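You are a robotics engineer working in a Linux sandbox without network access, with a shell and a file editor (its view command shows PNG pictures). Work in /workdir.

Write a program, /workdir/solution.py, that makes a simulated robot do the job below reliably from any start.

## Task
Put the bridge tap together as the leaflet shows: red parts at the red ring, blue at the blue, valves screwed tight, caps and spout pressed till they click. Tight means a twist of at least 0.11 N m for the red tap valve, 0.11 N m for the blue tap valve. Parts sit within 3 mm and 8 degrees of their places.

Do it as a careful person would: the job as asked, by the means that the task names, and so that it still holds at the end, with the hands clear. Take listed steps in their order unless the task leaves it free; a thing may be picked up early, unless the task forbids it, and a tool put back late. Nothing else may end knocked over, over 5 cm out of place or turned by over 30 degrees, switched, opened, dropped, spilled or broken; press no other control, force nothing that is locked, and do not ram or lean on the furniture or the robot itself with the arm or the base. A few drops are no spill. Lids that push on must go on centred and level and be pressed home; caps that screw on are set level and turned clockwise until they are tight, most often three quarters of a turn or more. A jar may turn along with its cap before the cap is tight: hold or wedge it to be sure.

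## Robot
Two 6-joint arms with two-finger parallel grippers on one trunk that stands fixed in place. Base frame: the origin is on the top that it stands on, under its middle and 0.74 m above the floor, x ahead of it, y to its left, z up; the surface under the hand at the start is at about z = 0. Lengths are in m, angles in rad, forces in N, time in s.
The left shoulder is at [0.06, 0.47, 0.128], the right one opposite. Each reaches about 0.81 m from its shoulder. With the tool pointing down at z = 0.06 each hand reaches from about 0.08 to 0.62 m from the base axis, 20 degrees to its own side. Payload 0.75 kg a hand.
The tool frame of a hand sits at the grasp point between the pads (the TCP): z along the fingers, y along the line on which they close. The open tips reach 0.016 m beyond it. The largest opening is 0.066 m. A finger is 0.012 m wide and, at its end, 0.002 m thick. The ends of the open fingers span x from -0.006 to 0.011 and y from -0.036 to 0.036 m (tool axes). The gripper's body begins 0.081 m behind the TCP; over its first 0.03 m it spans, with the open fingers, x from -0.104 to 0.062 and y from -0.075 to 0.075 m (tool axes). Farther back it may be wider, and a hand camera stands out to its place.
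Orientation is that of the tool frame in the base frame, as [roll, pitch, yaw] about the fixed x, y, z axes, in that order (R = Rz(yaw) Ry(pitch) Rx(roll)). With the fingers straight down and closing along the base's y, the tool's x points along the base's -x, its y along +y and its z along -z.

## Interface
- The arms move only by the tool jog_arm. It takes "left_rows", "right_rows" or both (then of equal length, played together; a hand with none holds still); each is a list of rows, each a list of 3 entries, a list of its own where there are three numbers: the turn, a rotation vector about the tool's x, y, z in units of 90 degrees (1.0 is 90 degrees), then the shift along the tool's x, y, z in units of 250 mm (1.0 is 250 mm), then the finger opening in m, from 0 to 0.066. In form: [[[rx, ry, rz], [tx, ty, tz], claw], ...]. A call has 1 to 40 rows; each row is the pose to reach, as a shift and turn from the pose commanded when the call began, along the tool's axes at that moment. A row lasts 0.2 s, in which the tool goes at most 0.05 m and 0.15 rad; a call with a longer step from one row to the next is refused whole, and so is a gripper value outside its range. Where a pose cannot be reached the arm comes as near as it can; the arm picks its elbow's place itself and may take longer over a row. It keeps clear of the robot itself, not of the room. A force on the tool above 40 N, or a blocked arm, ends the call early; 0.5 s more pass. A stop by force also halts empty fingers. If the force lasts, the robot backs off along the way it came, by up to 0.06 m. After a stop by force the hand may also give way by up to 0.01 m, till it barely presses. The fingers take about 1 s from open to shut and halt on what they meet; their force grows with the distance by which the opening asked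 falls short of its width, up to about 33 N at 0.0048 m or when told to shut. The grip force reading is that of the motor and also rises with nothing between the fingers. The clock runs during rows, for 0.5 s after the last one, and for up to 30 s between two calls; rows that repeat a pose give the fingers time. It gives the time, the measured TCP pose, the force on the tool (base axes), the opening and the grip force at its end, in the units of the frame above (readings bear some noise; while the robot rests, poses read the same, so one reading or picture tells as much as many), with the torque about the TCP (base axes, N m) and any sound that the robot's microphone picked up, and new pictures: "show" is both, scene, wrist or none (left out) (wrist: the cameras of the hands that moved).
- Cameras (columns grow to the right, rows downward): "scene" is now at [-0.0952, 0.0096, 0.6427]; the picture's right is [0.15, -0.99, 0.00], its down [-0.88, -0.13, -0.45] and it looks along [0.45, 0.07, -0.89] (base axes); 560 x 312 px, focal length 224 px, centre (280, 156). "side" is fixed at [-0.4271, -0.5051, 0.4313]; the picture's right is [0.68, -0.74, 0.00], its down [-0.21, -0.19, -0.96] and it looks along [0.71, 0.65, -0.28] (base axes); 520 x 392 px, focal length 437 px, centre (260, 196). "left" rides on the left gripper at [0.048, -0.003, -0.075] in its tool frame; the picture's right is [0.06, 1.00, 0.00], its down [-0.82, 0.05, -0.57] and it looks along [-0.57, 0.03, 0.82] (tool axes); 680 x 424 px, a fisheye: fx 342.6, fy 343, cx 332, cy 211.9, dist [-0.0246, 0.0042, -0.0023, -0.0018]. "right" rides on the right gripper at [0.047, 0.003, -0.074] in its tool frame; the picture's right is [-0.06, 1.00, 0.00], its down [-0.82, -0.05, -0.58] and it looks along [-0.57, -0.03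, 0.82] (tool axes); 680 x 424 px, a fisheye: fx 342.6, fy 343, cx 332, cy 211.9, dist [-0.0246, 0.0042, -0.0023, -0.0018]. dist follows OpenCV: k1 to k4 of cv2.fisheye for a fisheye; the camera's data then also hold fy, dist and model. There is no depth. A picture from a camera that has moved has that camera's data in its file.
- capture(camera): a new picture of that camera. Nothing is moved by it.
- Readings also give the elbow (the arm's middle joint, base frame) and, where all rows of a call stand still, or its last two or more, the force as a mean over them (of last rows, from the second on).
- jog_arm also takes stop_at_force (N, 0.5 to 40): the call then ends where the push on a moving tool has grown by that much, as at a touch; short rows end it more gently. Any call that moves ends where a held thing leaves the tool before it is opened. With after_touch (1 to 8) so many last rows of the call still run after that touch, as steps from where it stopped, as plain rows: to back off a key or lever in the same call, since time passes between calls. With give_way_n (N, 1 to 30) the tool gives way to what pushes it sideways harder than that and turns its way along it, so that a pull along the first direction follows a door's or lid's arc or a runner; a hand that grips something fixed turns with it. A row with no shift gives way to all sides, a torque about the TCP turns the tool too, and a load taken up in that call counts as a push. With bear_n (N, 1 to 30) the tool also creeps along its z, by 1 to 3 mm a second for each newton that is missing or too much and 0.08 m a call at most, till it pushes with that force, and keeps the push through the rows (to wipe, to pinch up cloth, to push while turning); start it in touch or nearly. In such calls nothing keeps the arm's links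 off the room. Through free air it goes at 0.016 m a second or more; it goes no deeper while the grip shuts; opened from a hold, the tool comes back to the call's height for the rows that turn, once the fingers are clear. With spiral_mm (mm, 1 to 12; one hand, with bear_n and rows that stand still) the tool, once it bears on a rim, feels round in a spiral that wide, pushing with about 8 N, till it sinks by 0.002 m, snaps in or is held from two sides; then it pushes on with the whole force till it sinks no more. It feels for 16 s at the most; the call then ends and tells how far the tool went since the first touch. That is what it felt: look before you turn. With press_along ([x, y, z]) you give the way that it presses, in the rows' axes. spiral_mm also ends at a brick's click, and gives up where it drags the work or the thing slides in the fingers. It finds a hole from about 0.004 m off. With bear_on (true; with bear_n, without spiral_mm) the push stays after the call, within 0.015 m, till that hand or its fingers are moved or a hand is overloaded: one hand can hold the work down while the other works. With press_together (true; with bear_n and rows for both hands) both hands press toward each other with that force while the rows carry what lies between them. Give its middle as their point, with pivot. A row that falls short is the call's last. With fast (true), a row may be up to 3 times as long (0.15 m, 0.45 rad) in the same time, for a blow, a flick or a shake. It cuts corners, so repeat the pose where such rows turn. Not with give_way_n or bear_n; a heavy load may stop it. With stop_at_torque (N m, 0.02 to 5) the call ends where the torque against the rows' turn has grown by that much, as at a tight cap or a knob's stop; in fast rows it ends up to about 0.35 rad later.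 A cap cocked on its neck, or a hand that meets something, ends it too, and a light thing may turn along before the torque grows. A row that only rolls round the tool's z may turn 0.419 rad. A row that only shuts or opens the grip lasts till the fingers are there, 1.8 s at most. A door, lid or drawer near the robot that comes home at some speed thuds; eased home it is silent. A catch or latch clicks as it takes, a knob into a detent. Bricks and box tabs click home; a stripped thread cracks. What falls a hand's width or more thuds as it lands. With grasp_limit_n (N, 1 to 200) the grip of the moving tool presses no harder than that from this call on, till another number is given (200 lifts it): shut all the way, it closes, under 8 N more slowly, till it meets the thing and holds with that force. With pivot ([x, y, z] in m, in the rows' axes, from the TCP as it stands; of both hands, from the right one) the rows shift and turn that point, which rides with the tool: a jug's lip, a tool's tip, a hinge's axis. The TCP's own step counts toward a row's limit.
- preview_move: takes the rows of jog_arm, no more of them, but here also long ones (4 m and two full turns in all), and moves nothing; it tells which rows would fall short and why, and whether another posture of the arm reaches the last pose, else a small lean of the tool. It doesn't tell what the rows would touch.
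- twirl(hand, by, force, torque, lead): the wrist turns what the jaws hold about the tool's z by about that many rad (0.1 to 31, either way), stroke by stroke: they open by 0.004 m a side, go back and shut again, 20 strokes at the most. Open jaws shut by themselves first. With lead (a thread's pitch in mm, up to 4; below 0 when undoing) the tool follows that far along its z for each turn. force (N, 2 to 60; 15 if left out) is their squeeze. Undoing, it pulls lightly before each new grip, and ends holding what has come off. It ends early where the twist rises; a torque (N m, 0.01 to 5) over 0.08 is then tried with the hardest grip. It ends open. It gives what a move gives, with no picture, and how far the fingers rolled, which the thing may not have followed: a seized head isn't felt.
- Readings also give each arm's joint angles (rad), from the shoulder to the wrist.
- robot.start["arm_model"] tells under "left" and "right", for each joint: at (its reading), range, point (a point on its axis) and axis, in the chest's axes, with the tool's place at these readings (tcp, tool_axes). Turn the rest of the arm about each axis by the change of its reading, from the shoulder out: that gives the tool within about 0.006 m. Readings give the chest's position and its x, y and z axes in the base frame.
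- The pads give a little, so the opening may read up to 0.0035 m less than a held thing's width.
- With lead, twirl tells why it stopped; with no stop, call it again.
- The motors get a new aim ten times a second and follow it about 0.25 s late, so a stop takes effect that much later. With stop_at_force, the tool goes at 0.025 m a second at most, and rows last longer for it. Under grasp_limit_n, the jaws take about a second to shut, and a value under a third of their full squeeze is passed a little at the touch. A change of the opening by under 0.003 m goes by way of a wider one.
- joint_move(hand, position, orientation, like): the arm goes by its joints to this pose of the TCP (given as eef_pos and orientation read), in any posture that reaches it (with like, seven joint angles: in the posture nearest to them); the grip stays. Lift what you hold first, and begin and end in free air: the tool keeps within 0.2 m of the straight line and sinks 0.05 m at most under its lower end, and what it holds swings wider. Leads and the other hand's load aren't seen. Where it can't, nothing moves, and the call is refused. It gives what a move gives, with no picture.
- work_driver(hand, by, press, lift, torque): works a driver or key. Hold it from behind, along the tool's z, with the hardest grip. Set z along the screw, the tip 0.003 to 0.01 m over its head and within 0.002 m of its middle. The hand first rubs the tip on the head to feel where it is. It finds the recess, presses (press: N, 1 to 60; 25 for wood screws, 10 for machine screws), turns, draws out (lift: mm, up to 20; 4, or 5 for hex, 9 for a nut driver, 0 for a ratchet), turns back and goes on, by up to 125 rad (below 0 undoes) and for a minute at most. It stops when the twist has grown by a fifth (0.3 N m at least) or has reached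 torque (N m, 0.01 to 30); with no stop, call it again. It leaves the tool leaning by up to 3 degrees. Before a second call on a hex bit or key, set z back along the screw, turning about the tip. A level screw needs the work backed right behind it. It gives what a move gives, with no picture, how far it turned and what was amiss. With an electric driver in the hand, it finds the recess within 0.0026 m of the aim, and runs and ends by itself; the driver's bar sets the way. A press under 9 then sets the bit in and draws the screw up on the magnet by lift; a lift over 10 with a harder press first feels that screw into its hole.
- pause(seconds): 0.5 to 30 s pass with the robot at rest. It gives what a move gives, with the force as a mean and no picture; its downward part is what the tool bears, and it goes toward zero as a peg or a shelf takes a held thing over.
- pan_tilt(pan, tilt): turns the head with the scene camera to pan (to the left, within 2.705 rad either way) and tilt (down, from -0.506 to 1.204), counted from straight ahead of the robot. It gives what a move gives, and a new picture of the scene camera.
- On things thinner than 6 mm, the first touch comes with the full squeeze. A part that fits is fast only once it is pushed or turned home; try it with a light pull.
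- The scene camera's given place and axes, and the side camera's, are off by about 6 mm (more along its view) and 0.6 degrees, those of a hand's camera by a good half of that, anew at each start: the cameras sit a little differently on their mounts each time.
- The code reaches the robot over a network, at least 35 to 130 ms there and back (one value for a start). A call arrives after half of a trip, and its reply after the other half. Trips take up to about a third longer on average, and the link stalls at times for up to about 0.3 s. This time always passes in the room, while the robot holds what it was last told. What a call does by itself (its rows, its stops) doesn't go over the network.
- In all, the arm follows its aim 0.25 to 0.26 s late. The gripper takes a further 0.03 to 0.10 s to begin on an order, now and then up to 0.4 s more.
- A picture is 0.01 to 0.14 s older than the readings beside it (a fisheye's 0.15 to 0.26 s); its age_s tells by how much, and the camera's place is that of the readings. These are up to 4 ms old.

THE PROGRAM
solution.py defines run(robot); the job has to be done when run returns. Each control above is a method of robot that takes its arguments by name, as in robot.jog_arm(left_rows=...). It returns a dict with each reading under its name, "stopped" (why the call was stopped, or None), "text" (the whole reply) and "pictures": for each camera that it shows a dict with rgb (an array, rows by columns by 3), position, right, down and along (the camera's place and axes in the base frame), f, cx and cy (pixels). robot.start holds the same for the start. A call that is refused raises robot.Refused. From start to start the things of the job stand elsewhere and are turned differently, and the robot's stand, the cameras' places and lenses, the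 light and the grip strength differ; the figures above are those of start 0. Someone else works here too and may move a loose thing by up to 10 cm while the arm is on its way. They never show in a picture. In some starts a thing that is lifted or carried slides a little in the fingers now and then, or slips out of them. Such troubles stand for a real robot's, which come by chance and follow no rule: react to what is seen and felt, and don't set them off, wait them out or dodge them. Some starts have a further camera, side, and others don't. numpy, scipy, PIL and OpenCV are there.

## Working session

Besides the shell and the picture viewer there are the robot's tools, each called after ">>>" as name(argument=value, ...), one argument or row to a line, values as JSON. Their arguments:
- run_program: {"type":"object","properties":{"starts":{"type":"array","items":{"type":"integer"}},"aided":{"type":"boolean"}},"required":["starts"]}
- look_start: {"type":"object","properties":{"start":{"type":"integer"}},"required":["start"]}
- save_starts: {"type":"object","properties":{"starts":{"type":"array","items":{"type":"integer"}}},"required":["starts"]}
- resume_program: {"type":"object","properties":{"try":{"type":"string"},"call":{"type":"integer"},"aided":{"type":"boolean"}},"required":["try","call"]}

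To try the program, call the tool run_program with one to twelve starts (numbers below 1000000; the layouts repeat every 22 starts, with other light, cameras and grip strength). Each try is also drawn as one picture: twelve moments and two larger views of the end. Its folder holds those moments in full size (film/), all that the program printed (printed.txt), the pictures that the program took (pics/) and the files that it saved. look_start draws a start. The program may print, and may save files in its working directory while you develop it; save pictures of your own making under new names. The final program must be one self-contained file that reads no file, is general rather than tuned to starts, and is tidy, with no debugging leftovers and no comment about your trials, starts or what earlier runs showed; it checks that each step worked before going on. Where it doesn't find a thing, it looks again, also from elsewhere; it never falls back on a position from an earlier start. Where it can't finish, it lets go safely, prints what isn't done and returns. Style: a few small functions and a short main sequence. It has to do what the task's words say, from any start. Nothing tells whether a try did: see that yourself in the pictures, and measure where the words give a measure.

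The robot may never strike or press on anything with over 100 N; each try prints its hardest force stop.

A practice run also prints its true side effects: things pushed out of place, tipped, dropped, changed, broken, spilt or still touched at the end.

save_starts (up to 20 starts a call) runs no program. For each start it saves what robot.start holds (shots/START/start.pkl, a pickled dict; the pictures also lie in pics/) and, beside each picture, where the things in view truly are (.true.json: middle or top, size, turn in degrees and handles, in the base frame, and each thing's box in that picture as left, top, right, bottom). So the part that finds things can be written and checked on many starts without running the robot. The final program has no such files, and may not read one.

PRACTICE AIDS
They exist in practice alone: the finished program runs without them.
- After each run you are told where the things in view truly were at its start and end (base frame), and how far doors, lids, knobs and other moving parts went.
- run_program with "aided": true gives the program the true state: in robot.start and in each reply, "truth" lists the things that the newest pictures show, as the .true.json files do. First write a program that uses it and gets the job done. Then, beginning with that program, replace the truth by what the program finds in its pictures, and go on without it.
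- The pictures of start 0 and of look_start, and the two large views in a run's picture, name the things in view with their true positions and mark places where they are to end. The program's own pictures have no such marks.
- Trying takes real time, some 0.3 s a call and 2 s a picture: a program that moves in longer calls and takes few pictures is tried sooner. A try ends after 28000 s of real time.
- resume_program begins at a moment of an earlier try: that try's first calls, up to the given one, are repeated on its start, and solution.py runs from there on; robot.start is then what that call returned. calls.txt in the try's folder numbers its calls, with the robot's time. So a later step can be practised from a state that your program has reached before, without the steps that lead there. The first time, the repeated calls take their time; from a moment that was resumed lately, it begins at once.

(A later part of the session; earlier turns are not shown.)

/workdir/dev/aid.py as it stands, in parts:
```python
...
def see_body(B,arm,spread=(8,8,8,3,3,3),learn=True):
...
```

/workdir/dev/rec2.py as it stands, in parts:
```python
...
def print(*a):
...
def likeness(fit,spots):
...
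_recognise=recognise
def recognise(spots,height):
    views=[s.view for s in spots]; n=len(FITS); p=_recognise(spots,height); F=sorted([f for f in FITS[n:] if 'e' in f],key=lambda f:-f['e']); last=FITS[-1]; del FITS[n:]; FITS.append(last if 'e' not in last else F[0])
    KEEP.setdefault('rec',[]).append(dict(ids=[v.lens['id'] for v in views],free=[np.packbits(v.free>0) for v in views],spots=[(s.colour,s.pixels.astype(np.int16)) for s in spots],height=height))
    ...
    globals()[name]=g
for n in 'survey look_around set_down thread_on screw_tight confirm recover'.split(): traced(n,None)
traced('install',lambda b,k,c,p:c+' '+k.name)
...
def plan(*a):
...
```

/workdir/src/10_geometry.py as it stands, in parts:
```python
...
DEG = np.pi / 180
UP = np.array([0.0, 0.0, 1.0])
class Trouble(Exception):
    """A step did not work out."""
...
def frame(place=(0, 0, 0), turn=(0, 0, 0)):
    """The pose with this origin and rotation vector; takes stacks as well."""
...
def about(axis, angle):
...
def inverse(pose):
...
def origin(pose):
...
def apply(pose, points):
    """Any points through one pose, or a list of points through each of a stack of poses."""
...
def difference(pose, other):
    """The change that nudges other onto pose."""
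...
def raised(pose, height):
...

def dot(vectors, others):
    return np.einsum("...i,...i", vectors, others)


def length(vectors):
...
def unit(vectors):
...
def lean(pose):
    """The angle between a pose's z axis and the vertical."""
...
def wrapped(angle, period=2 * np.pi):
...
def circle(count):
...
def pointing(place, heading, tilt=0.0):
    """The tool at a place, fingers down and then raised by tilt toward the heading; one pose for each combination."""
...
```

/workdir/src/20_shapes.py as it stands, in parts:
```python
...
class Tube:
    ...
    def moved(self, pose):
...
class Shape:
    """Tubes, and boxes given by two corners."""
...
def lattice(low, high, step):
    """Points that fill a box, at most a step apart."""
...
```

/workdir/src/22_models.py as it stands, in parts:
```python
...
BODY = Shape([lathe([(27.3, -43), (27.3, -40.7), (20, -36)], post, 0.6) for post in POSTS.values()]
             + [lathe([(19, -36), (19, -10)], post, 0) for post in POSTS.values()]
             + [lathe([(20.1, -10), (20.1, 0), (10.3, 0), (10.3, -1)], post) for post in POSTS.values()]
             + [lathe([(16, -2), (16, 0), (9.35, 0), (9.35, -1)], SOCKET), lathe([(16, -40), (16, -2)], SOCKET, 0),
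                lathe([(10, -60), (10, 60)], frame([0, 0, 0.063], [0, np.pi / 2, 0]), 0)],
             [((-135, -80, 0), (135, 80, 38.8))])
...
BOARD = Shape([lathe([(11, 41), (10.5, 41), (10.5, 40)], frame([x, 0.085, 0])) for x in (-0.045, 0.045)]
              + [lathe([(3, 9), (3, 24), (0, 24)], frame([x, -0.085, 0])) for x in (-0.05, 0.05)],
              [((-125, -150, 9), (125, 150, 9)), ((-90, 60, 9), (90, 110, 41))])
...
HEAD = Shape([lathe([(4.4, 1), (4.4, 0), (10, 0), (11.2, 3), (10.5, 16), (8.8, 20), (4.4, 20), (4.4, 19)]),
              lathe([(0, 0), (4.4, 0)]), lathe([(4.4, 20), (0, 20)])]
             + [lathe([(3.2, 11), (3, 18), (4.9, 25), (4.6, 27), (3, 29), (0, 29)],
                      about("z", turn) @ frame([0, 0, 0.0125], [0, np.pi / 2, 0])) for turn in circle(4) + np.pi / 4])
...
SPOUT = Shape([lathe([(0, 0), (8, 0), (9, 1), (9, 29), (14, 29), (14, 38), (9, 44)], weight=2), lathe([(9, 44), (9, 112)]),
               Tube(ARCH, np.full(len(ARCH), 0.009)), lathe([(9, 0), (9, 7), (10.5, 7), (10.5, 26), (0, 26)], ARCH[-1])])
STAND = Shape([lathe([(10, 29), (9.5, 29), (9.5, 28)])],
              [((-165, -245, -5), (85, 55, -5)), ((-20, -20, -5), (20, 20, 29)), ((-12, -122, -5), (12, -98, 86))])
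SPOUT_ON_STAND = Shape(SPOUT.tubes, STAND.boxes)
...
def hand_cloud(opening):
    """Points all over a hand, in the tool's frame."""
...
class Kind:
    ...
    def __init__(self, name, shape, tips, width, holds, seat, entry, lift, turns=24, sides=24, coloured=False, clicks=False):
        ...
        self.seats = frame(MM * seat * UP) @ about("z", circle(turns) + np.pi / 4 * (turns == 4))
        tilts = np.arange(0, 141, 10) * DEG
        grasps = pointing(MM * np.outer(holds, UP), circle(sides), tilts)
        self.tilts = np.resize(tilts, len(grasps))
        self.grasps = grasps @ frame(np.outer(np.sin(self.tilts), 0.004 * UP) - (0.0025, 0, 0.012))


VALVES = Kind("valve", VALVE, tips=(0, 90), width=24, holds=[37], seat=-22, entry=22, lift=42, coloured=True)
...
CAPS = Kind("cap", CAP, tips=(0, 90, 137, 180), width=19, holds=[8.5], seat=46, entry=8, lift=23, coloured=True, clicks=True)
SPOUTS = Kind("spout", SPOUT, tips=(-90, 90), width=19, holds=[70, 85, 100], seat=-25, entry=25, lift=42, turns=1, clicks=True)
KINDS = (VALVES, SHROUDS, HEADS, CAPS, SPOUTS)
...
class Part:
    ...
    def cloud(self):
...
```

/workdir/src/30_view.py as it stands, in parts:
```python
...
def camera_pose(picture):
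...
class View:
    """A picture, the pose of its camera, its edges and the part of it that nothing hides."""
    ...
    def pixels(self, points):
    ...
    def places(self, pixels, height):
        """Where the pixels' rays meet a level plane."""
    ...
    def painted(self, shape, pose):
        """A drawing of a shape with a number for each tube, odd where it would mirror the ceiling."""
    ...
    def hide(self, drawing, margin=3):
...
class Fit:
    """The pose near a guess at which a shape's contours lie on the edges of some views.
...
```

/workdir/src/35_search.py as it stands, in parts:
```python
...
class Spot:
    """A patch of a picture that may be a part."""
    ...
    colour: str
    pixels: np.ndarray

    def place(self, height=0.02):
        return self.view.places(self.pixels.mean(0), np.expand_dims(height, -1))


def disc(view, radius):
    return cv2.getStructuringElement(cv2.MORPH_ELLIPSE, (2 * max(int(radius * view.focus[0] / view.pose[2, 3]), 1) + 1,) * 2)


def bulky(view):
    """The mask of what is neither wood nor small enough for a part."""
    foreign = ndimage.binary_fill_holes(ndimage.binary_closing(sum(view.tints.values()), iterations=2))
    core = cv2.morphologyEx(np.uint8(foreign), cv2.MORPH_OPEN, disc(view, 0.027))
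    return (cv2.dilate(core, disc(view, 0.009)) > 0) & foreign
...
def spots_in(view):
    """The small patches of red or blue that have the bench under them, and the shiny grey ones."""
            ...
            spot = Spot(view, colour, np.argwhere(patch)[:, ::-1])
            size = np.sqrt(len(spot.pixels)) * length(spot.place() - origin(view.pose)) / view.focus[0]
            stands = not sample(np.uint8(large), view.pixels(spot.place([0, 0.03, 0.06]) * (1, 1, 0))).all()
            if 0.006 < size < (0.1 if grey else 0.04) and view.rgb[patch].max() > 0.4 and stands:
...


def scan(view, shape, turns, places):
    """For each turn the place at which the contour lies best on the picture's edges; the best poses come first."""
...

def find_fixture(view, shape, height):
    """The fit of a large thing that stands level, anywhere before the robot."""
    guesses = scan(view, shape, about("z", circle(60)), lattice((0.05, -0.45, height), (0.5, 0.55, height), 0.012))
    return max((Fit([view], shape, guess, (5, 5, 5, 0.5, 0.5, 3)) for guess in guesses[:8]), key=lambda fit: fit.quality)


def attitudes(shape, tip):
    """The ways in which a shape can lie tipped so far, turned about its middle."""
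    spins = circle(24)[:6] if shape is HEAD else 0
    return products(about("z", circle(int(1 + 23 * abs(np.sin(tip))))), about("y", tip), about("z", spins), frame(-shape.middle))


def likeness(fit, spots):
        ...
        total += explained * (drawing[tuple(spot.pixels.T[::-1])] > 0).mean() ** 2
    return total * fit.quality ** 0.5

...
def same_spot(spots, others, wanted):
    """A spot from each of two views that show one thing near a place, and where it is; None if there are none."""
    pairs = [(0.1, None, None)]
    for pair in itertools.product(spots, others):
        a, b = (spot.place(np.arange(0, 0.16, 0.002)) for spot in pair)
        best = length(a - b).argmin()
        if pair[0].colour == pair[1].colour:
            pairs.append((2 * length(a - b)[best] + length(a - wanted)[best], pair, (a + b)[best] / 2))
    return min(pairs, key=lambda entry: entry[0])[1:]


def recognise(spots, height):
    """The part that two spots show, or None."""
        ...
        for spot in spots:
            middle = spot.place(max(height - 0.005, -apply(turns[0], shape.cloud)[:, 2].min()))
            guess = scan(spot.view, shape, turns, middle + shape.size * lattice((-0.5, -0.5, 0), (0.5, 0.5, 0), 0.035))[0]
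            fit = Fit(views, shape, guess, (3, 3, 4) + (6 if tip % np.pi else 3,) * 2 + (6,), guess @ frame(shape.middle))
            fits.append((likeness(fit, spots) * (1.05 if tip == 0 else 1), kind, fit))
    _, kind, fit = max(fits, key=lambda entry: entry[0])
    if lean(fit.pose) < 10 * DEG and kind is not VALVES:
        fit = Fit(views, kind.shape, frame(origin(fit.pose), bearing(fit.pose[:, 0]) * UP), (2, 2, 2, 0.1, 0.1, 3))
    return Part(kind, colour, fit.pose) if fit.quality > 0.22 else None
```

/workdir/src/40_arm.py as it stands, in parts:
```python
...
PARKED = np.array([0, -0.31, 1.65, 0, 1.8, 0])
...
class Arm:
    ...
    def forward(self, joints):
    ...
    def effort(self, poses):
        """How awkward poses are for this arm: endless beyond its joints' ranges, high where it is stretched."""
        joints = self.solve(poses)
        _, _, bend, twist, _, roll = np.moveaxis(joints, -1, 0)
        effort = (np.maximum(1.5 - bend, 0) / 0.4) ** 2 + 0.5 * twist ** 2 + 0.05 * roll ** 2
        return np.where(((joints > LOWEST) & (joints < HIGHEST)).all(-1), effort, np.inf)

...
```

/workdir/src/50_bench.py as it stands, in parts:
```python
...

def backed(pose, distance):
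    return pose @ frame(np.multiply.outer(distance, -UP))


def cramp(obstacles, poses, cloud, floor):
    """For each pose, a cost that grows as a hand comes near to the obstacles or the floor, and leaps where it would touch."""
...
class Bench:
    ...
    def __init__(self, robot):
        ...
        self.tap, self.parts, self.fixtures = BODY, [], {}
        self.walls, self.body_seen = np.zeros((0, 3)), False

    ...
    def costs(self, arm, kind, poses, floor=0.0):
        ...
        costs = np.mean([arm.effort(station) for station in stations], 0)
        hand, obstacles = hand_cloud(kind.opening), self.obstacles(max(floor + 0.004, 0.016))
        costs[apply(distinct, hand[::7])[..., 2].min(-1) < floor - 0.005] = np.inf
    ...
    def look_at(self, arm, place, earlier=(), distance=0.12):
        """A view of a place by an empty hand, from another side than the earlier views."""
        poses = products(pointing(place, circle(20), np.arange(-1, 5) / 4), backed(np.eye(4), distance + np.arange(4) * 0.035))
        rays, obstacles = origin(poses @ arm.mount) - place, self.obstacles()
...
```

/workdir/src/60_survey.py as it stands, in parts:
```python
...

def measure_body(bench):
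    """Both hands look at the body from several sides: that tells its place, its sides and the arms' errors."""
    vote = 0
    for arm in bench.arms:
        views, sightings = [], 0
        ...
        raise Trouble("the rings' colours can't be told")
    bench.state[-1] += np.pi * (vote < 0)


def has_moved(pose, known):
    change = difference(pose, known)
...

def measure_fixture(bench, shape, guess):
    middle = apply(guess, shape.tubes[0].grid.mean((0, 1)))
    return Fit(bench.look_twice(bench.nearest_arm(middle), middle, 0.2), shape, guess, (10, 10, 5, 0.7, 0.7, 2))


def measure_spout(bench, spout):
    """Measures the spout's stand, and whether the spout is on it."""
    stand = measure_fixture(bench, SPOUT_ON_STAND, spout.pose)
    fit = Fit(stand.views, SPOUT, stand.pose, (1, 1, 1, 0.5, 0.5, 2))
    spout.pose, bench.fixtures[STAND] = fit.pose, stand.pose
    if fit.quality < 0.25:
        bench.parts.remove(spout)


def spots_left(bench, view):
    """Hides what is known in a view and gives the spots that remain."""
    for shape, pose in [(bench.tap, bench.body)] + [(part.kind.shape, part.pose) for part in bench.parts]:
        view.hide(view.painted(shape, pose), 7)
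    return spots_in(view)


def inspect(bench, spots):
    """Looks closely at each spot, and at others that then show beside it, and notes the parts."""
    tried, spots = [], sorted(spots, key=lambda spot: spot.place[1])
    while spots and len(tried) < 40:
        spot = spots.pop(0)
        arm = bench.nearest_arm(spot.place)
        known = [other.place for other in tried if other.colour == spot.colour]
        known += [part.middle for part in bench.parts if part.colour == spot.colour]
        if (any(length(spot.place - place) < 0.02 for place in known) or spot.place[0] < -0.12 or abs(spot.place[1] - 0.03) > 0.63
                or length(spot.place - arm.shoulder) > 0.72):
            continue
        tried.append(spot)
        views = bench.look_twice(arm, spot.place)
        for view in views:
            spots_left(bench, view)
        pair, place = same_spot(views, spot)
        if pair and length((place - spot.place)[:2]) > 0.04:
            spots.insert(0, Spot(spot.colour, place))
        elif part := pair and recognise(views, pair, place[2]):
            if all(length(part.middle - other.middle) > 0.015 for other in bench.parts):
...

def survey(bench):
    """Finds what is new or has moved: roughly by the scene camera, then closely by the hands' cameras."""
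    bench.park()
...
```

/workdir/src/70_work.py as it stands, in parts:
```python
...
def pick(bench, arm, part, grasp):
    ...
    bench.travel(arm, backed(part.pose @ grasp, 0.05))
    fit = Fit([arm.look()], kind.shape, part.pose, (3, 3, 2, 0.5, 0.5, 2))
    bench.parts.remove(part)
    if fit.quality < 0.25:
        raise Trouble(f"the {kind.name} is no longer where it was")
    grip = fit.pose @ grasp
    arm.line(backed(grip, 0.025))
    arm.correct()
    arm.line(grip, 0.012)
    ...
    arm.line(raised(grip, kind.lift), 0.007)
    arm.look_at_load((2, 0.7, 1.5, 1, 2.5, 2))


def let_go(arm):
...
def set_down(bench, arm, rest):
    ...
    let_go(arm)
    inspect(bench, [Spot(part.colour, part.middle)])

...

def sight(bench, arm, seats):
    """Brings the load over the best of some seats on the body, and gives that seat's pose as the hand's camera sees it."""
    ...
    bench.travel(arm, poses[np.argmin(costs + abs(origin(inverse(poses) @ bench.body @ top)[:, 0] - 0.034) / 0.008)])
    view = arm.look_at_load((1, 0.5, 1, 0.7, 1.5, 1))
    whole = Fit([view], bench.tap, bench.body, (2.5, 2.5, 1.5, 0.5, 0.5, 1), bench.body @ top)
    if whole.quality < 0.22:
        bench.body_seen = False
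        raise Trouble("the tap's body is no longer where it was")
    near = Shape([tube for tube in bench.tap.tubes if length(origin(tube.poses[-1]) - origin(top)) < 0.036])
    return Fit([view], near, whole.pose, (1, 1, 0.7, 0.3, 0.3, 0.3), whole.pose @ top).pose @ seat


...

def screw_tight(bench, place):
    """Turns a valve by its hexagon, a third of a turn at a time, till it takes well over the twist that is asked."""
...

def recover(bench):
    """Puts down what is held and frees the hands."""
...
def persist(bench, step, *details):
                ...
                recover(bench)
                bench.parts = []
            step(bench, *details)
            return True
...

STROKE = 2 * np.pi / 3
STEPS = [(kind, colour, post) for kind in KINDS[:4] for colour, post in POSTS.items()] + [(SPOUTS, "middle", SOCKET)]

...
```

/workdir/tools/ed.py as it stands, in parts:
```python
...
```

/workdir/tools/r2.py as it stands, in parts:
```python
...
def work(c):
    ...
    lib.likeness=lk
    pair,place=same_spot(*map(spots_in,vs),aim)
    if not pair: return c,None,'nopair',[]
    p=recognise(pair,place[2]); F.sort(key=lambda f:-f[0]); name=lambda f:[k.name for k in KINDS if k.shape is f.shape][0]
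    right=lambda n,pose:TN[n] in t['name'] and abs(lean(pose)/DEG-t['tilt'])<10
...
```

```bash
cd /workdir/tools; python3 - <<'E'
from ed import sub
sub('35','''    pixels: np.ndarray

    def place(self, height=0.02):
        return self.view.places(self.pixels.mean(0), np.expand_dims(height, -1))
''','''    pixels: np.ndarray
    height: float = 0.02

    def at(self, height):
        return self.view.places(self.pixels.mean(0), np.expand_dims(height, -1))

    @property
    def place(self):
        return self.at(self.height)

    def shows(self, part):
        eye = origin(self.view.pose)
        return length(np.cross(part.cloud - eye, unit(self.place - eye))).min() < 0.005 + 0.01 * eye[2]
''')
sub('35','length(spot.place() - origin','length(spot.place - origin')
sub('35','spot.place([0, 0.03, 0.06])','spot.at([0, 0.03, 0.06])')
sub('35','''def find_fixture(view, shape, height):
    """The fit of a large thing that stands level, anywhere before the robot."""
    guesses = scan(view, shape, about("z", circle(60)), lattice((0.05, -0.45, height), (0.5, 0.55, height), 0.012))
    return max((Fit([view], shape, guess, (5, 5, 5, 0.5, 0.5, 3)) for guess in guesses[:8]), key=lambda fit: fit.quality)
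''','''def find_fixture(view, shape, height, known):
    """The pose of a large thing that stands level anywhere before the robot; None if it is still at its known pose."""
    guesses = scan(view, shape, about("z", circle(60)), lattice((0.05, -0.45, height), (0.5, 0.55, height), 0.012))
    fit = functools.partial(Fit, [view], shape, spread=(5, 5, 5, 0.5, 0.5, 3))
    best = max(map(fit, guesses[:8]), key=lambda fit: fit.quality)
    if known is not None:
        change = difference(best.pose, known)
        if length(change[:2]) < 0.025 and abs(wrapped(change[5], np.pi)) < 4 * DEG or best.quality < fit(known).quality - 0.02:
            return None
    return best.pose
''')
sub('35','spins = circle(24)[:6] if shape is HEAD else 0','spins = {HEAD: circle(24)[:6], SPOUT: circle(1 if tip else 36)}.get(shape, 0)')
sub('35','fit.quality ** 0.5','fit.quality ** 1.5 * (1.25 if lean(fit.pose) < 6 * DEG else 1)')
sub('35','''    """A spot from each of two views that show one thing near a place, and where it is; None if there are none."""
    pairs = [(0.1, None, None)]
    for pair in itertools.product(spots, others):
        a, b = (spot.place(np.arange(0, 0.16, 0.002)) for spot in pair)
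        best = length(a - b).argmin()
        if pair[0].colour == pair[1].colour:
            pairs.append((2 * length(a - b)[best] + length(a - wanted)[best], pair, (a + b)[best] / 2))
    return min(pairs, key=lambda entry: entry[0])[1:]


def recognise(spots, height):''','''    """A spot from each of two views that show one thing near a place, with their height set; none if there are none."""
    pairs = [(0.1, [])]
    for pair in itertools.product(spots, others):
        a, b = (spot.at(np.arange(0, 0.2, 0.002)) for spot in pair)
        best = length(a - b).argmin()
        if pair[0].colour == pair[1].colour:
            miss = 2 * length(a - b)[best] + length((a - wanted) * (1, 1, 0.4))[best]
            pairs.append((miss, [dataclasses.replace(spot, height=a[best, 2]) for spot in pair]))
    return min(pairs, key=lambda entry: entry[0])[1]


def recognise(spots):''')
sub('35','spot.place(max(height - 0.005,','spot.at(max(spot.height - 0.005,')
sub('35','(likeness(fit, spots) * (1.05 if tip == 0 else 1), kind, fit)','(likeness(fit, spots), kind, fit)')
sub('35','lean(fit.pose) < 10 * DEG and','lean(fit.pose) < 12 * DEG and')
sub('35','''    return Part(kind, colour, fit.pose) if fit.quality > 0.22 else None''','''    part = Part(kind, colour, fit.pose)
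    return part if fit.quality > 0.22 and part.cloud[:, 2].min() > -0.009 else None''')
sub('22','tips=(-90, 90)','tips=(0, -90, 90)')
sub('22','np.arange(0, 141, 10)','np.arange(-20, 141, 10)')
sub('22','np.outer(np.sin(self.tilts), 0.004','np.outer(abs(np.sin(self.tilts)), 0.004')
sub('40','''"""How awkward poses are for this arm: endless beyond its joints' ranges, high where it is stretched."""''','''"""How awkward poses are for this arm: endless beyond its joints' ranges, high where it is stretched or folded."""''')
sub('40','''        effort = (np.maximum(1.5 - bend, 0) / 0.4) ** 2 + 0.5 * twist ** 2 + 0.05 * roll ** 2
        return np.where(((joints > LOWEST) & (joints < HIGHEST)).all(-1), effort, np.inf)''','''        room = length(origin(backed(poses, 0.052)) - self.shoulder * (1, 1, 0)) - 0.19
        effort = (np.maximum(1.5 - bend, 0) / 0.4) ** 2 + 8 * np.maximum(1 - room / 0.03, 0) ** 2 + 0.5 * twist ** 2 + 0.05 * roll ** 2
        return np.where(((joints > LOWEST) & (joints < HIGHEST)).all(-1) & (room > 0), effort, np.inf)''')
sub('50','''def backed(pose, distance):
    return pose @ frame(np.multiply.outer(distance, -UP))


''','')
sub('10','''def dot(vectors''','''def backed(pose, distance):
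    return pose @ frame(np.multiply.outer(distance, -UP))


def dot(vectors''')
sub('50','self.walls, self.body_seen = np.zeros((0, 3)), False','self.walls, self.body_seen, self.bad_grips = np.zeros((0, 3)), False, []')
sub('50','''        hand, obstacles = hand_cloud(kind.opening)''','''        costs += sum(10 * np.exp(-length(difference(distinct, grip) / np.repeat([0.03, 0.4], 3)) ** 2) for grip in self.bad_grips)
        hand, obstacles = hand_cloud(kind.opening)''')
sub('50','backed(np.eye(4), distance + np.arange(4) * 0.035))','backed(frame([0.02, 0, 0]), distance + np.arange(4) * 0.035))')
s=open('../src/60_survey.py').read()
s=s[:s.index('def has_moved')]+'''def measure_fixture(bench, shape, guess):
    middle = apply(guess, shape.tubes[0].grid.mean((0, 1)))
    return Fit(bench.look_twice(bench.nearest_arm(middle), middle, 0.2), shape, guess, (10, 10, 5, 0.7, 0.7, 2))


def measure_stand(bench, spout):
    """Measures the spout's stand, and whether the spout is on it."""
    stand = measure_fixture(bench, SPOUT_ON_STAND, spout.pose)
    fit = Fit(stand.views, SPOUT, stand.pose, (1, 1, 1, 0.5, 0.5, 2))
    spout.pose, bench.fixtures[STAND] = fit.pose, stand.pose
    if fit.quality < 0.25:
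        bench.parts.remove(spout)


def spots_left(bench, view):
    """Hides what is known in a view and gives the spots that remain."""
    for shape, pose in [(bench.tap, bench.body)] + [(part.kind.shape, part.pose) for part in bench.parts]:
        view.hide(view.painted(shape, pose), 7)
    return spots_in(view)


def examine(bench, place):
    """Looks at a place from several sides and notes the part that lies there. Gives other spots that show beside it."""
    views, spots, pair = [], [], []
    while not pair and len(views) < 2 + any(length(spot.place - place) < 0.04 for spot in spots):
        views.append(bench.look_at(bench.nearest_arm(place), place, views))
        views[-1].hide(views[-1].painted(BOARD, bench.fixtures[BOARD]), 5)
        new = spots_left(bench, views[-1])
        pair, spots = same_spot(spots, new, place), spots + new
    if not pair or length((pair[0].place - place)[:2]) > 0.04:
        return pair[:1]
    part = recognise(pair)
    if part and all(length(part.middle - other.middle) > 0.015 for other in bench.parts):
        bench.parts.append(part)
    return [spot for spot in spots_left(bench, views[-1]) if part and length(spot.place - place) < 0.08]


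def inspect(bench, spots):
    """Examines each spot within reach that no known part accounts for."""
    tried, spots = [], sorted(spots, key=lambda spot: spot.place[1])
    while spots and len(tried) < 40:
        spot = spots.pop(0)
        place = spot.place
        in_reach = place[0] > -0.12 and abs(place[1] - 0.03) < 0.63 and length(place - bench.nearest_arm(place).shoulder) < 0.72
        if in_reach and not any(map(spot.shows, bench.parts)) and all(length(place - other) > 0.015 for other in tried):
            tried.append(place)
            spots = examine(bench, place) + spots


def survey(bench):
    """Finds what is new or has moved: roughly by the scene camera, then closely by the hands' cameras."""
    bench.park()
    picture = bench.robot.pan_tilt(pan=0, tilt=1.0)["pictures"]["scene"]
    view = View(picture, camera_pose(picture))
    feet = view.places(view.grid[::3, ::3][bulky(view)[::3, ::3]], 0)
    bench.walls = (feet[abs(feet[:, 0] - 0.55) < 0.15, None] + lattice((0, 0, 0), (0, 0, 0.27), 0.012)).reshape(-1, 3)
    body = find_fixture(view, bench.tap, 0, bench.body if bench.body_seen else None)
    board = find_fixture(view, BOARD, 0, bench.fixtures.get(BOARD))
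    stand = find_fixture(view, SPOUT_ON_STAND, 0.014, bench.fixtures.get(STAND))
    bench.fixtures.update((shape, pose) for shape, pose in ((BOARD, board), (STAND, stand)) if pose is not None)
    spout = Part(SPOUTS, "grey", bench.fixtures[STAND])
    if all(part.kind is not SPOUTS for part in bench.parts):
        bench.parts.append(spout)
    if body is not None:
        measure_body(bench, body)
    if spout in bench.parts:
        measure_stand(bench, spout)
    if board is not None:
        bench.fixtures[BOARD] = measure_fixture(bench, BOARD, board).pose
    inspect(bench, spots_left(bench, view))


def look_around(bench):
    """Searches with the hands' cameras where the scene camera may not see."""
    spots = []
    for place in [origin(bench.body), *lattice((0.15, -0.25, 0), (0.45, 0.4, 0), 0.3)]:
        for view in bench.look_twice(bench.nearest_arm(place), place, 0.22):
            spots += [spot for spot in spots_left(bench, view) if length(spot.place - place) < 0.25]
    inspect(bench, spots)


def is_on(bench, part, place):
    return length(origin(part.pose - bench.body @ place)[:2]) < 0.012


def find(bench, kind, colour, place):
    """The parts that may go to a place: the one that is on it, else the loose ones. If none is known, they are searched for."""
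    for search in (None, survey, look_around):
        if search:
            search(bench)
        if parts := [part for part in bench.parts if part.kind is kind and part.colour in (colour, "grey")]:
            return [part for part in parts if is_on(bench, part, place)] or parts
    raise Trouble(f"no loose {kind.name} is in sight")
'''
open('../src/60_survey.py','w').write(s)
sub('60','def measure_body(bench):','def measure_body(bench, guess):')
sub('60','''    vote = 0
    for arm in''','''    bench.guess_body(guess)
    vote = 0
    for arm in''')
sub('60','''    bench.state[-1] += np.pi * (vote < 0)
''','''    bench.state[-1] += np.pi * (vote < 0)
    bench.body_seen = True
''')
sub('70','''    fit = Fit([arm.look()], kind.shape, part.pose, (3, 3, 2, 0.5, 0.5, 2))
    bench.parts.remove(part)
    if fit.quality < 0.25:
        raise Trouble(f"the {kind.name} is no longer where it was")
    grip = fit.pose @ grasp
''','''    fit = Fit([arm.look()], kind.shape, part.pose, (3, 3, 2, 0.5, 0.5, 2))
    bench.parts.remove(part)
    grip = fit.pose @ grasp
    bench.bad_grips.append(grip)
    if fit.quality < 0.3:
        raise Trouble(f"the {kind.name} is no longer where it was")
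''')
sub('70','''    arm.look_at_load((2, 0.7, 1.5, 1, 2.5, 2))
''','''    arm.look_at_load((2, 0.7, 1.5, 1, 2.5, 2))
    bench.bad_grips.pop()
''')
sub('70','inspect(bench, [Spot(part.colour, part.middle)])','inspect(bench, examine(bench, part.middle))')
s=open('../src/70_work.py').read()
s=s[:s.index('def screw_tight')]+'''def reach_hexagon(bench, hexagon):
    """Brings open fingers down around a valve, so that they have room for a stroke. Gives the arm."""
    starts = pointing(origin(bench.body @ hexagon), circle(24))
    strokes = starts[:, None] @ about("z", np.linspace(0, STROKE + 0.3, 9))
    costs = np.array([bench.costs(arm, VALVES, strokes).max(1) for arm in bench.arms])
    if not np.isfinite(costs.min()):
        raise Trouble("no hand reaches the valve from above")
    arm, start = bench.arms[costs.min(1).argmin()], starts[costs.min(0).argmin()]
    arm.claw = VALVES.opening
    bench.travel(arm, raised(start, 0.05))
    start[:3, 3] = origin(see_body(bench, arm.look(), hexagon) @ hexagon)
    arm.line(raised(start, 0.02))
    arm.correct()
    arm.line(start, 0.01)
    return arm


def turn(arm, angle, pace, torque):
    """Turns the hand clockwise. Tells whether it met that torque on the way."""
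    arm.follow(arm.goal + np.outer(np.linspace(0, angle, int(angle / pace) + 1)[1:], np.eye(6)[5]), stop_at_torque=torque)
    return "torque" in (arm.reply["stopped"] or "")


def screw_tight(bench, place):
    """Turns a valve by its hexagon, a third of a turn at a time, till it twice takes well over the twist that is asked."""
    for height in (0.027, 0.023, 0.022):
        arm = reach_hexagon(bench, raised(place, height))
        start, tight = arm.goal, False
        for _ in range(13):
            if abs(arm.grip(0) - 0.0225) > 0.003:
                break
            tight = turn(arm, STROKE, 0.13, 1.4 * TIGHT) and turn(arm, 0.3, 0.03, 1.8 * TIGHT)
            if not arm.sure:
                break
            arm.grip(VALVES.opening)
            arm.follow(arm.paced([arm.goal, start]))
        let_go(arm)
        if tight:
            return
    raise Trouble("the valve does not get tight")


def confirm(bench, part, seats):
    """Checks from two sides that a part is on one of its seats, and adds it to the tap."""
    arm, shape = max(bench.arms, key=lambda arm: length(arm.goal - PARKED)), part.kind.shape
    views = bench.look_twice(arm, apply(bench.body @ seats[0], shape.middle), 0.09 + shape.size / 2)
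    for view in views:
        seen = Fit([view], bench.tap, bench.body, (3, 3, 2, 0.7, 0.7, 1), bench.body @ seats[0])
        if seen.quality > 0.33:
            bench.learn(arm, seen)
        view.pose = inverse(seen.pose) @ view.pose
    fit = Fit(views, shape, seats[0], (1, 1, 3, 2, 2, 6))
    miss = difference(fit.pose, seats[0])
    bench.parts.remove(part)
    if fit.quality < 0.15:
        raise Trouble(f"the {part.kind.name} is not seen on the tap")
    bench.tap = Shape(bench.tap.tubes + [tube.moved(seats[0] @ about("z", miss[5])) for tube in shape.tubes], BODY.boxes)


def bring(bench, kind, colour, place):
    """Puts a part on its place on the body, by way of new grips where one won't do."""
    for _ in range(5):
        cost, part, arm, grasp, rest = min((plan(bench, part, place) for part in find(bench, kind, colour, place)), key=lambda way: way[0])
        if cost > 60:
            bench.parts.remove(part)
            raise Trouble(f"no hand can take the {kind.name} as it lies")
        pick(bench, arm, part, grasp)
        if rest is not None and origin(rest)[2] < 0.05:
            set_down(bench, arm, rest)
            continue
        thread_on(bench, arm, place @ kind.seats if rest is None else inverse(bench.body) @ rest[None], press=rest is None)
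        part.pose = arm.pose @ arm.load.pose
        bench.parts.append(part)
        let_go(arm)
        if rest is None:
            return part
    raise Trouble(f"the {kind.name} can't be got into a good grip")


def install(bench, kind, colour, place):
    part, seats = find(bench, kind, colour, place)[0], place @ kind.seats
    if not (kind is VALVES and is_on(bench, part, place)):
        part = bring(bench, kind, colour, place)
    if kind is VALVES:
        screw_tight(bench, place)
        seats = raised(seats, -0.006)
    confirm(bench, part, seats)


'''+s[s.index('def recover'):]
open('../src/70_work.py','w').write(s)
sub('70','''                bench.parts = []
''','''                survey(bench)
''')
sub('70','''STROKE = 2 * np.pi / 3
''','')
sub('70','''def sight(bench''','''STROKE, TIGHT = 2 * np.pi / 3, 0.11


def sight(bench''')
sub('70','''    view = arm.look_at_load((1, 0.5, 1, 0.7, 1.5, 1))
    whole = Fit([view], bench.tap, bench.body, (2.5, 2.5, 1.5, 0.5, 0.5, 1), bench.body @ top)
    if whole.quality < 0.22:
        bench.body_seen = False
        raise Trouble("the tap's body is no longer where it was")
    near = Shape([tube for tube in bench.tap.tubes if length(origin(tube.poses[-1]) - origin(top)) < 0.036])
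    return Fit([view], near, whole.pose, (1, 1, 0.7, 0.3, 0.3, 0.3), whole.pose @ top).pose @ seat
''','''    return see_body(bench, arm.look_at_load((1, 0.5, 1, 0.7, 1.5, 1)), top) @ seat
''')
sub('70','''def sight(bench''','''def see_body(bench, view, spot):
    """The body's pose as a view has it, most exactly about a spot on it."""
    whole = Fit([view], bench.tap, bench.body, (2.5, 2.5, 1.5, 0.5, 0.5, 1), bench.body @ spot)
    if whole.quality < 0.22:
        bench.body_seen = False
        raise Trouble("the tap's body is no longer where it was")
    near = Shape([tube for tube in bench.tap.tubes if length(origin(tube.poses[-1]) - origin(spot)) < 0.036])
    return Fit([view], near, whole.pose, (1, 1, 0.7, 0.3, 0.3, 0.3), whole.pose @ spot).pose


def sight(bench''')
sub('dev/rec2.py','def recognise(spots,height):\n    views','def recognise(spots):\n    height=spots[0].height; views')
sub('dev/rec2.py','_recognise(spots,height)','_recognise(spots)')
sub('dev/rec2.py',"'survey look_around set_down","'survey look_around examine set_down")
sub('tools/r2.py',"pair,place=same_spot(*map(spots_in,vs),aim)","pair=same_spot(*map(spots_in,vs),aim)")
sub('tools/r2.py',"p=recognise(pair,place[2]);","p=recognise(pair); place=pair[0].place;")
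E
./build.sh dev/rec2.py; export OMP_NUM_THREADS=1; time python3 g1.py 'range(22)'
```

```text
1 vL2/t20 vL3/t30 sL1/t20 sL2/t30 hL4/t10 hL5/t20 cR1/t0 cR2/t20 sR1/t20z96az-90 12s
0 vL1/t10 vL1/t0 sL1/t10 sL1/t10 hL2/t10 hL1/t0 cR1/t10 cL3/t30 sR6/t30z80az-135 13s
2 vL4/t40 vL2/t10 sL3/t40 sL2/t20 hL8/t30 hL3/t10 cR1/t10 cR1/t10 sR12/t20z96az-105>0 sR12/t30z80az-105>0 sR12/t30z80az-105>0 33s
4 vL2/t20 vL2/t10 sL2/t20 sL1/t20 hL4/t20 hL3/t10 cR1/t10 cR3/t20 sR2/t30z80az-105 9s
5 vL4/t40 vL1/t10 sL3/t30 sL1/t10 hL8/t30 hL2/t10 cR1/t10 cR2/t20 sR3/t0z112az-90 10s
3 vL1/t10 vL1/t0 sL1/t10 sL1/t0 hL2/t10 hL1/t0 cR4/t40 cR2/t20 sR12/t30z80az-90>0 sR13/t40z79az-75>0 sR13/t40z79az-75>0 53s
6 vL4/t30 vL3/t0 sR1/t20 sL2/t10 hL6/t20 hL2/t10 cR2/t10 cR4/t40 sR5/t10z111az-90 11s
7 vL1/t0 vL2/t20 sL1/t10 sL3/t20 hL1/t0 hL4/t10 cR4/t20 cR3/t10 sR5/t10z97az-105 12s
9 vL2/t20 vL4/t10 sL2/t20 sL6/t60 hL4/t10 hL3/t10 cR1/t10 cR2/t20 sR6/t50z78az-165 8s
8 vL2/t20 vL2/t20 sL2/t20 sL1/t20 hL4/t10 hL3/t10 cR1/t0 cR2/t20 sR2/t20z96az-105 12s
10 vL3/t30 vL1/t10 sL3/t30 sL1/t10 hL6/t20 hL2/t0 cR2/t10 cR1/t10 sR5/t0z112az90 10s
11 vL1/t10 vL1/t0 sL1/t10 sL1/t0 hL2/t10 hL1/t0 cR3/t30 cL3/t30 sR6/t50z78az-165 11s
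13 vL3/t30 vL1/t10 sL3/t30 sL1/t10 hL5/t20 hL6/t20 cR1/t0 cR3/t20 sR2/t20z94az90 24s
12 vL1/t0 vL1/t0 sL1/t0 sL1/t10 hL1/t10 hL1/t0 cR5/t40 cR2/t20 sR12/t50z78az-135>0 sL8/t0z112az-255 30s
14 vL25/t10 vL1/t0 sL1/t0 sL1/t10 hL1/t0 hL3/t10 cL3/t30 cL3/t40 sR2/t30z80az-105 39s
16 vL2/t20 vL1/t10 sL2/t20 sL1/t10 hL5/t20 hL3/t10 cR1/t10 cR1/t10 sR14/t70z75az15>0 sR8/t40z79az-30 27s
15 vL1/t10 vL6/t70 sL1/t10 sLinf/t20 hL2/t0 hL7/t20 cR2/t20 cL2/t20 sR6/t50z78az-165 64s
17 vL1/t0 vL1/t0 sL0/t0 sL1/t10 hL1/t0 hL4/t10 cL2/t20 cL2/t30 sR7/t50z78az-135 11s
18 vL2/t20 vL2/t10 sL1/t20 sL1/t20 hL3/t10 hL4/t10 cR1/t10 cR2/t20 sR3/t10z97az-105 12s
20 vL1/t10 vL2/t20 sL1/t10 sL2/t20 hL2/t10 hLinf/t20 cR1/t0 cR2/t10 sR1/t10z97az-90 23s
21 vL1/t10 vL3/t30 sL1/t10 sL3/t30 hL1/t10 hL7/t20 cR2/t20 cR1/t0 sR3/t0z112az-90 12s
19 vL2/t20 vL1/t0 sL1/t10 sL1/t0 hL3/t10 hLinf/t20 cR20/t120>80 cR3/t40 cR3/t30 sR12/t30z110az-90>0 sL6/t0z112az-255 47s
real	4m7.110s
user	7m56.036s
sys	0m3.529s
```

```bash
cd /workdir/tools; cat > g2.py <<'E'
from g1 import *
for s in (2,3,14,15,19,20):
    print(s,*['%s%s t%d y%d;'%(t['name'][-9:],(np.array(t['centre'])*1e3).astype(int),t['tilt'],t['yaw']) for t in truth(s)])
E
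python3 g2.py
```

```text
2  tap body[278 -64  47] t0 y-24; ve shroud[387 389  22] t0 y-14; ross head[195 296  19] t0 y119; ve shroud[220 383  22] t0 y16; ross head[558 324  10] t0 y-26; tap valve[473 216  50] t0 y40; index cap[ 256 -309   17] t0 y-169; tap valve[425 128  41] t0 y41; index cap[ 331 -239   17] t0 y148; eck spout[ 367 -375  102] t0 y-90; rts board[325 275  21] t0 y-90; rts board[ 325 -335   50] t0 y-90; p leaflet[606 -61 133] t0 y-84;
3  tap body[274  48  47] t0 y-2; ve shroud[411 170  13] t0 y93; ross head[332 358  19] t0 y-30; ve shroud[299 179  13] t0 y154; ross head[137 203  10] t0 y50; tap valve[501 413  41] t0 y144; index cap[ 168 -145   17] t0 y-165; tap valve[372 276  53] t6 y-99; index cap[ 467 -109    8] t0 y167; eck spout[ 292 -262  102] t0 y-84; rts board[325 375  21] t0 y-90; rts board[ 246 -227   50] t0 y-84; p leaflet[623  64 133] t0 y-93;
14  tap body[236  90  47] t0 y173; ve shroud[287 503  22] t0 y86; ross head[350 361  19] t0 y3; ve shroud[420 243  13] t0 y146; ross head[536 536  10] t0 y14; tap valve[339 482  50] t0 y101; index cap[ 252 -151   17] t0 y104; tap valve[443 390  50] t0 y-94; index cap[ 277 -108   17] t0 y-153; eck spout[ 308 -231  102] t0 y-88; rts board[325 425  21] t0 y-90; rts board[ 265 -193   50] t0 y-88; p leaflet[619  69 133] t0 y-80;
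15  tap body[249 109  47] t0 y-91; ve shroud[101 342  13] t0 y37; ross head[210 504  19] t0 y134; ve shroud[310 307  22] t0 y-48; ross head[180 308  19] t0 y3; tap valve[545 496  11] t90 y-102; index cap[208 -98  17] t0 y-67; tap valve[395 280  41] t0 y38; index cap[ 341 -227   17] t0 y-159; eck spout[ 326 -270  102] t0 y-99; rts board[ 291 -224   50] t0 y-99; rts board[325 425  21] t0 y-90; p leaflet[601  64 133] t0 y-92;
19  tap body[244  63  47] t0 y-33; ve shroud[346 377  22] t0 y76; ross head[251 477  19] t0 y130; ve shroud[490 448  18] t18 y-55; ross head[ 94 321  10] t0 y112; tap valve[462 375  50] t0 y104; index cap[ 266 -139   17] t0 y151; tap valve[449 260  50] t0 y158; index cap[ 478 -218    9] t137 y-58; eck spout[ 336 -270  102] t0 y-90; rts board[325 375  21] t0 y-90; rts board[ 295 -230   50] t0 y-90; p leaflet[622  78 133] t0 y-89;
20  tap body[230 -33  47] t0 y176; ve shroud[205 357  22] t0 y130; ross head[ 87 331  10] t0 y119; ve shroud[260 106  13] t0 y-108; ross head[163 115  10] t0 y-155; tap valve[306 424  50] t0 y-77; index cap[ 174 -200   17] t0 y-33; tap valve[318 275  52] t6 y-16; index cap[ 412 -111    8] t0 y-116; eck spout[ 304 -337  102] t0 y-92; p leaflet[577 -15 133] t0 y-84; rts board[275 325  21] t0 y-90; rts board[ 264 -295   50] t0 y-92;
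```

```bash
cd /workdir/tools; cat > k5.py <<'E'
from lib import *
from scipy.optimize import least_squares
ok,bad=pickle.load(open('/tmp/prev2.pkl','rb'))
class R: start=load('022_start44')['log'][0][2]
A={n:Arm(R,n,np.zeros(9)) for n in('left','right')}
def prep(S):
    S=[s for s in S if length((origin(A[s[0]].forward(s[1]))-A[s[0]].shoulder)[:2])<.26]
    T=np.array([frame(-A[n].shoulder*(1,1,0))@A[n].forward(j) for n,j,c in S]); return np.array([apply(t,hand_cloud(s[2])) for t,s in zip(T,S)]),T,S
(O,TO,SO),(B,TB,SB)=prep(ok[::2]),prep(bad); print(O.shape,len(B))
def dist(p,P):
    R_,H,m=p[:3]
    return np.hypot(np.maximum(length(P[...,:2])-R_,0),np.maximum(P[...,2]-H,0))-m
clear=lambda p,P:dist(p,P).min(1)
r=least_squares(lambda p:np.r_[clear(p,B),np.minimum(clear(p,O),0)],[.1,.07,.03],loss='soft_l1',f_scale=.003); print(r.x*1e3)
print(np.percentile(clear(r.x,B)*1e3,[0,5,25,50,75,95,99,100]),np.percentile(clear(r.x,O)*1e3,[0,.1,1]))
c=clear(r.x,B); i=dist(r.x,B).argmin(1)
for k in np.argsort(c)[np.r_[0:200:12,200:226:2]]: print('%.0f'%(c[k]*1e3),hand_cloud(SB[k][2])[i[k]]*1e3,'at',B[k,i[k]]*1e3,'r%.0f'%(length(B[k,i[k],:2])*1e3),SB[k][1][1:])
E
export OMP_NUM_THREADS=1; python3 k5.py
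```

```text
(2117, 393, 3) 226
[133.   198.23  -0.  ]
[0. 0. 0. 0. 0. 0. 0. 0.] [0. 0. 0.]
0 [ -2.   -13.56  16.  ] at [  25.69 -130.37   66.48] r133 [-0.6   2.61  0.06  1.17  1.04]
0 [-2.   18.94 16.  ] at [69.86 73.9  80.64] r102 [-0.86  2.68 -0.15  1.27 -1.92]
0 [-2.   13.11 16.  ] at [-16.36 103.32  91.3 ] r105 [-0.83  2.67  0.32  1.38 -1.87]
0 [-2.   10.22 16.  ] at [115.88   0.75  82.89] r116 [-0.82  2.65 -0.    1.3   0.14]
0 [ -2.   -31.11  16.  ] at [ -8.97 127.14  70.79] r127 [-0.37  2.59 -0.5   1.31  2.39]
0 [-20.71  36.49 -35.  ] at [131.55  10.57 100.97] r132 [-0.32  2.67  0.63  1.17 -2.36]
0 [  0.    46.24 -62.  ] at [  79.07 -104.52   91.05] r131 [-0.29  2.76  0.87  0.98 -2.32]
0 [-5.  27.9  8. ] at [  82.2  -102.97   47.93] r132 [-0.73  2.79 -0.19  0.93 -2.35]
0 [-2.   27.46 16.  ] at [ 94.47 -67.5   80.22] r116 [-0.65  2.58  0.06  1.23 -2.15]
0 [ 20.27 -53.53 -71.  ] at [90.79 90.85 71.7 ] r128 [-0.21  2.83 -1.19  0.91  2.47]
0 [-2.   29.05 16.  ] at [92.24 94.07 73.23] r132 [-0.64  2.61  0.07  1.14 -1.06]
0 [  0.09 -56.57 -44.  ] at [115.69  60.41  96.8 ] r131 [-0.54  2.7  -0.17  0.89  0.99]
0 [ -2.   -24.93  16.  ] at [18.82 95.16 87.94] r97 [-0.82  2.64  0.1   1.3   1.82]
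0 [-14.35 -32.11 -17.  ] at [119.95  55.33  69.53] r132 [-0.37  2.59 -0.15  1.04  2.45]
0 [-20.27 -53.09 -71.  ] at [  58.62 -116.62  128.18] r131 [-0.63  2.81 -0.58  0.88  1.57]
0 [-2.  17.9 16. ] at [66.86 92.39 79.7 ] r114 [-0.73  2.63 -0.    1.32 -0.05]
0 [ -2.   -15.98  16.  ] at [ 70.46 -80.34  79.7 ] r107 [-0.7   2.62  0.18  1.3   1.04]
0 [-2.  24.2 16. ] at [79.93 92.98 88.95] r123 [-0.79  2.7   0.47  1.31 -1.83]
0 [ -9.5  -25.25  -4.  ] at [111.29 -71.65  83.43] r132 [-0.28  2.51 -0.36  1.31  2.54]
0 [ -2.   -23.96  16.  ] at [ -8.72 124.89  81.2 ] r125 [-0.31  2.52 -0.46  1.43  2.54]
0 [-2.   11.33 16.  ] at [108.07 -65.16  85.41] r126 [-0.7   2.6   0.15  1.26 -1.71]
0 [-2.   21.59 16.  ] at [-51.45 103.37  88.01] r115 [-0.64  2.56 -0.09  1.33 -0.63]
0 [-2.   16.73 16.  ] at [ 98.82 -41.19  82.25] r107 [-0.77  2.64  0.15  1.28 -1.66]
0 [ 15.   -10.71 -98.  ] at [ 77.15 103.69 118.82] r129 [-0.7   2.92  0.12  0.42 -0.19]
0 [-2.   25.91 16.  ] at [118.3    3.59  59.33] r118 [-0.8   2.73 -0.07  1.11 -2.57]
0 [  0.   35.2 -62. ] at [109.88  72.35 102.54] r132 [-0.89  2.92 -0.05  0.72  0.11]
0 [-17.53  33.38 -26.  ] at [ 25.09 130.3   85.69] r133 [-0.43  2.65  0.37  1.04 -2.04]
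0 [-2.   19.17 16.  ] at [114.52 -56.65  83.06] r128 [-0.68  2.59  0.08  1.21 -1.39]
0 [ -2.   -14.62  16.  ] at [ 47.84 120.33  47.69] r129 [-0.51  2.64 -0.12  1.11  2.37]
0 [-25.18 -20.22 -53.  ] at [129.94 -15.67  87.67] r131 [-0.54  2.76  0.33  0.79  1.97]
```

```bash
cd /workdir/tools; python3 - <<'E'
s=open('k5.py').read()
s=s[:s.index('def dist')]+'''
def dist(p,P):
    D=[]
    for R_,H,m in np.reshape(p,(-1,3)):
        a,b=length(P[...,:2])-R_,P[...,2]-H
        D.append(np.hypot(np.maximum(a,0),np.maximum(b,0))+np.minimum(np.maximum(a,b),0)-m)
    return np.min(D,0)
clear=lambda p,P:dist(p,P).min(1)
for p0 in ([.1,.05,.03],[.1,.02,.03,.06,.1,.03]):
  r=least_squares(lambda p:np.r_[clear(p,B),np.minimum(clear(p,O),0)],p0,loss='soft_l1',f_scale=.003); print(r.x*1e3)
  print(np.percentile(clear(r.x,B)*1e3,[0,5,25,50,75,95,99,100]),np.percentile(clear(r.x,O)*1e3,[0,.1,1]))
c=clear(r.x,B); i=dist(r.x,B).argmin(1)
np.set_printoptions(precision=1)
for k in np.argsort(c)[np.r_[0:200:16,200:226:2]]: print('%.0f'%(c[k]*1e3),(hand_cloud(SB[k][2])[i[k]]*1e3).astype(int),'at',(B[k,i[k]]*1e3).astype(int),'r%.0f'%(length(B[k,i[k],:2])*1e3),SB[k][1][1:],'claw%.0f'%(SB[k][2]*1e3))
'''
open('k5.py','w').write(s)
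E
export OMP_NUM_THREADS=1; python3 k5.py
```

```text
(2117, 393, 3) 226
[173.54 138.07 -54.76]
[-14.27  -7.22  -2.83  -0.05   3.34  12.15  49.59  75.35] [-7.58 -3.22  4.17]
[180.   143.2  -60.56 115.05 180.97 -52.37]
[-15.58  -8.02  -2.74   0.2    3.33  11.44  24.24  34.31] [-8.25 -3.2   3.24]
-16 [-112  -22  -92] at [ 28  22 113] r36 [-0.7  2.8  0.2  0.8  2.5] claw39
-7 [-22  57 -62] at [ 50 100  67] r113 [-0.3  2.7 -0.4  0.7 -1.5] claw53
-5 [  7 -30  16] at [ 28 104  77] r108 [-0.7  2.6 -0.1  1.2  2. ] claw56
-3 [ 12 -41  -4] at [-29 112  79] r116 [-0.4  2.6 -0.5  1.3  2.4] claw62
-2 [-9 21 -4] at [ 68 -95  77] r117 [-0.8  2.7 -0.2  1.1 -2.1] claw23
-1 [-14 -32 -17] at [118   0  80] r118 [-0.4  2.6 -0.1  1.2  2.6] claw34
-1 [ 25  58 -53] at [110  35  82] r116 [-0.4  2.9  1.1  1.1 -2.4] claw62
0 [ 7 30 16] at [ 98 -10  82] r99 [-1.   2.7  0.1  1.3 -0.6] claw61
1 [-14 -37 -17] at [-20 118  72] r120 [-0.1  2.5 -0.3  1.3  2.8] claw43
2 [ 62 -10 -72] at [ 98 -71  78] r121 [-0.5  2.9 -1.   1.2  2.4] claw62
2 [ 7 26 16] at [78 84 84] r116 [-0.8  2.7  0.5  1.3 -1.8] claw48
4 [ -2 -21  16] at [47 91 86] r103 [-0.8  2.7  0.1  1.3  2. ] claw42
5 [ 15  75 -72] at [104  15  87] r106 [-0.   2.6  0.7  1.3 -2.7] claw32
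7 [  9 -17   8] at [89 87 89] r125 [-0.3  2.6 -0.6  1.5  2.6] claw24
7 [ 25 -42 -53] at [   0 -125   89] r126 [-0.3  2.6  0.1  0.9  0.9] claw29
8 [ 22  44 -62] at [96 82 84] r127 [-0.1  2.7  0.9  1.3 -2.6] claw26
8 [-9 23 -4] at [120  41  87] r128 [-0.6  2.6  0.1  1.1 -2. ] claw27
8 [ 21  39 -35] at [115 -54  88] r128 [-0.4  2.6 -0.1  1.  -1.3] claw36
10 [ 15 -26 -17] at [  79 -102   86] r130 [-0.6  2.6 -0.2  1.1  1.7] claw22
11 [ 24  55 -44] at [  8 -68 139] r69 [-1.   2.8  0.6  1.4 -1.7] claw61
12 [ 15 -27 -17] at [95 89 88] r131 [-0.6  2.6 -0.3  1.1  1.6] claw24
12 [  0 -31 -26] at [88 96 93] r131 [-0.4  2.6 -0.4  1.2  2.3] claw25
13 [-23 -41 -44] at [109  67  95] r128 [-0.4  2.6 -0.1  1.   2.1] claw34
14 [ 62 -10 -88] at [ 55  51 142] r76 [-0.9  2.8 -0.7  1.4  1.9] claw37
20 [ 21 -46 -35] at [ 45  61 149] r76 [-0.9  2.7 -0.7  1.6  1.9] claw50
33 [ 8 19 12] at [ 37  87 160] r95 [-1.   2.6  0.6  1.9 -2.1] claw32
```

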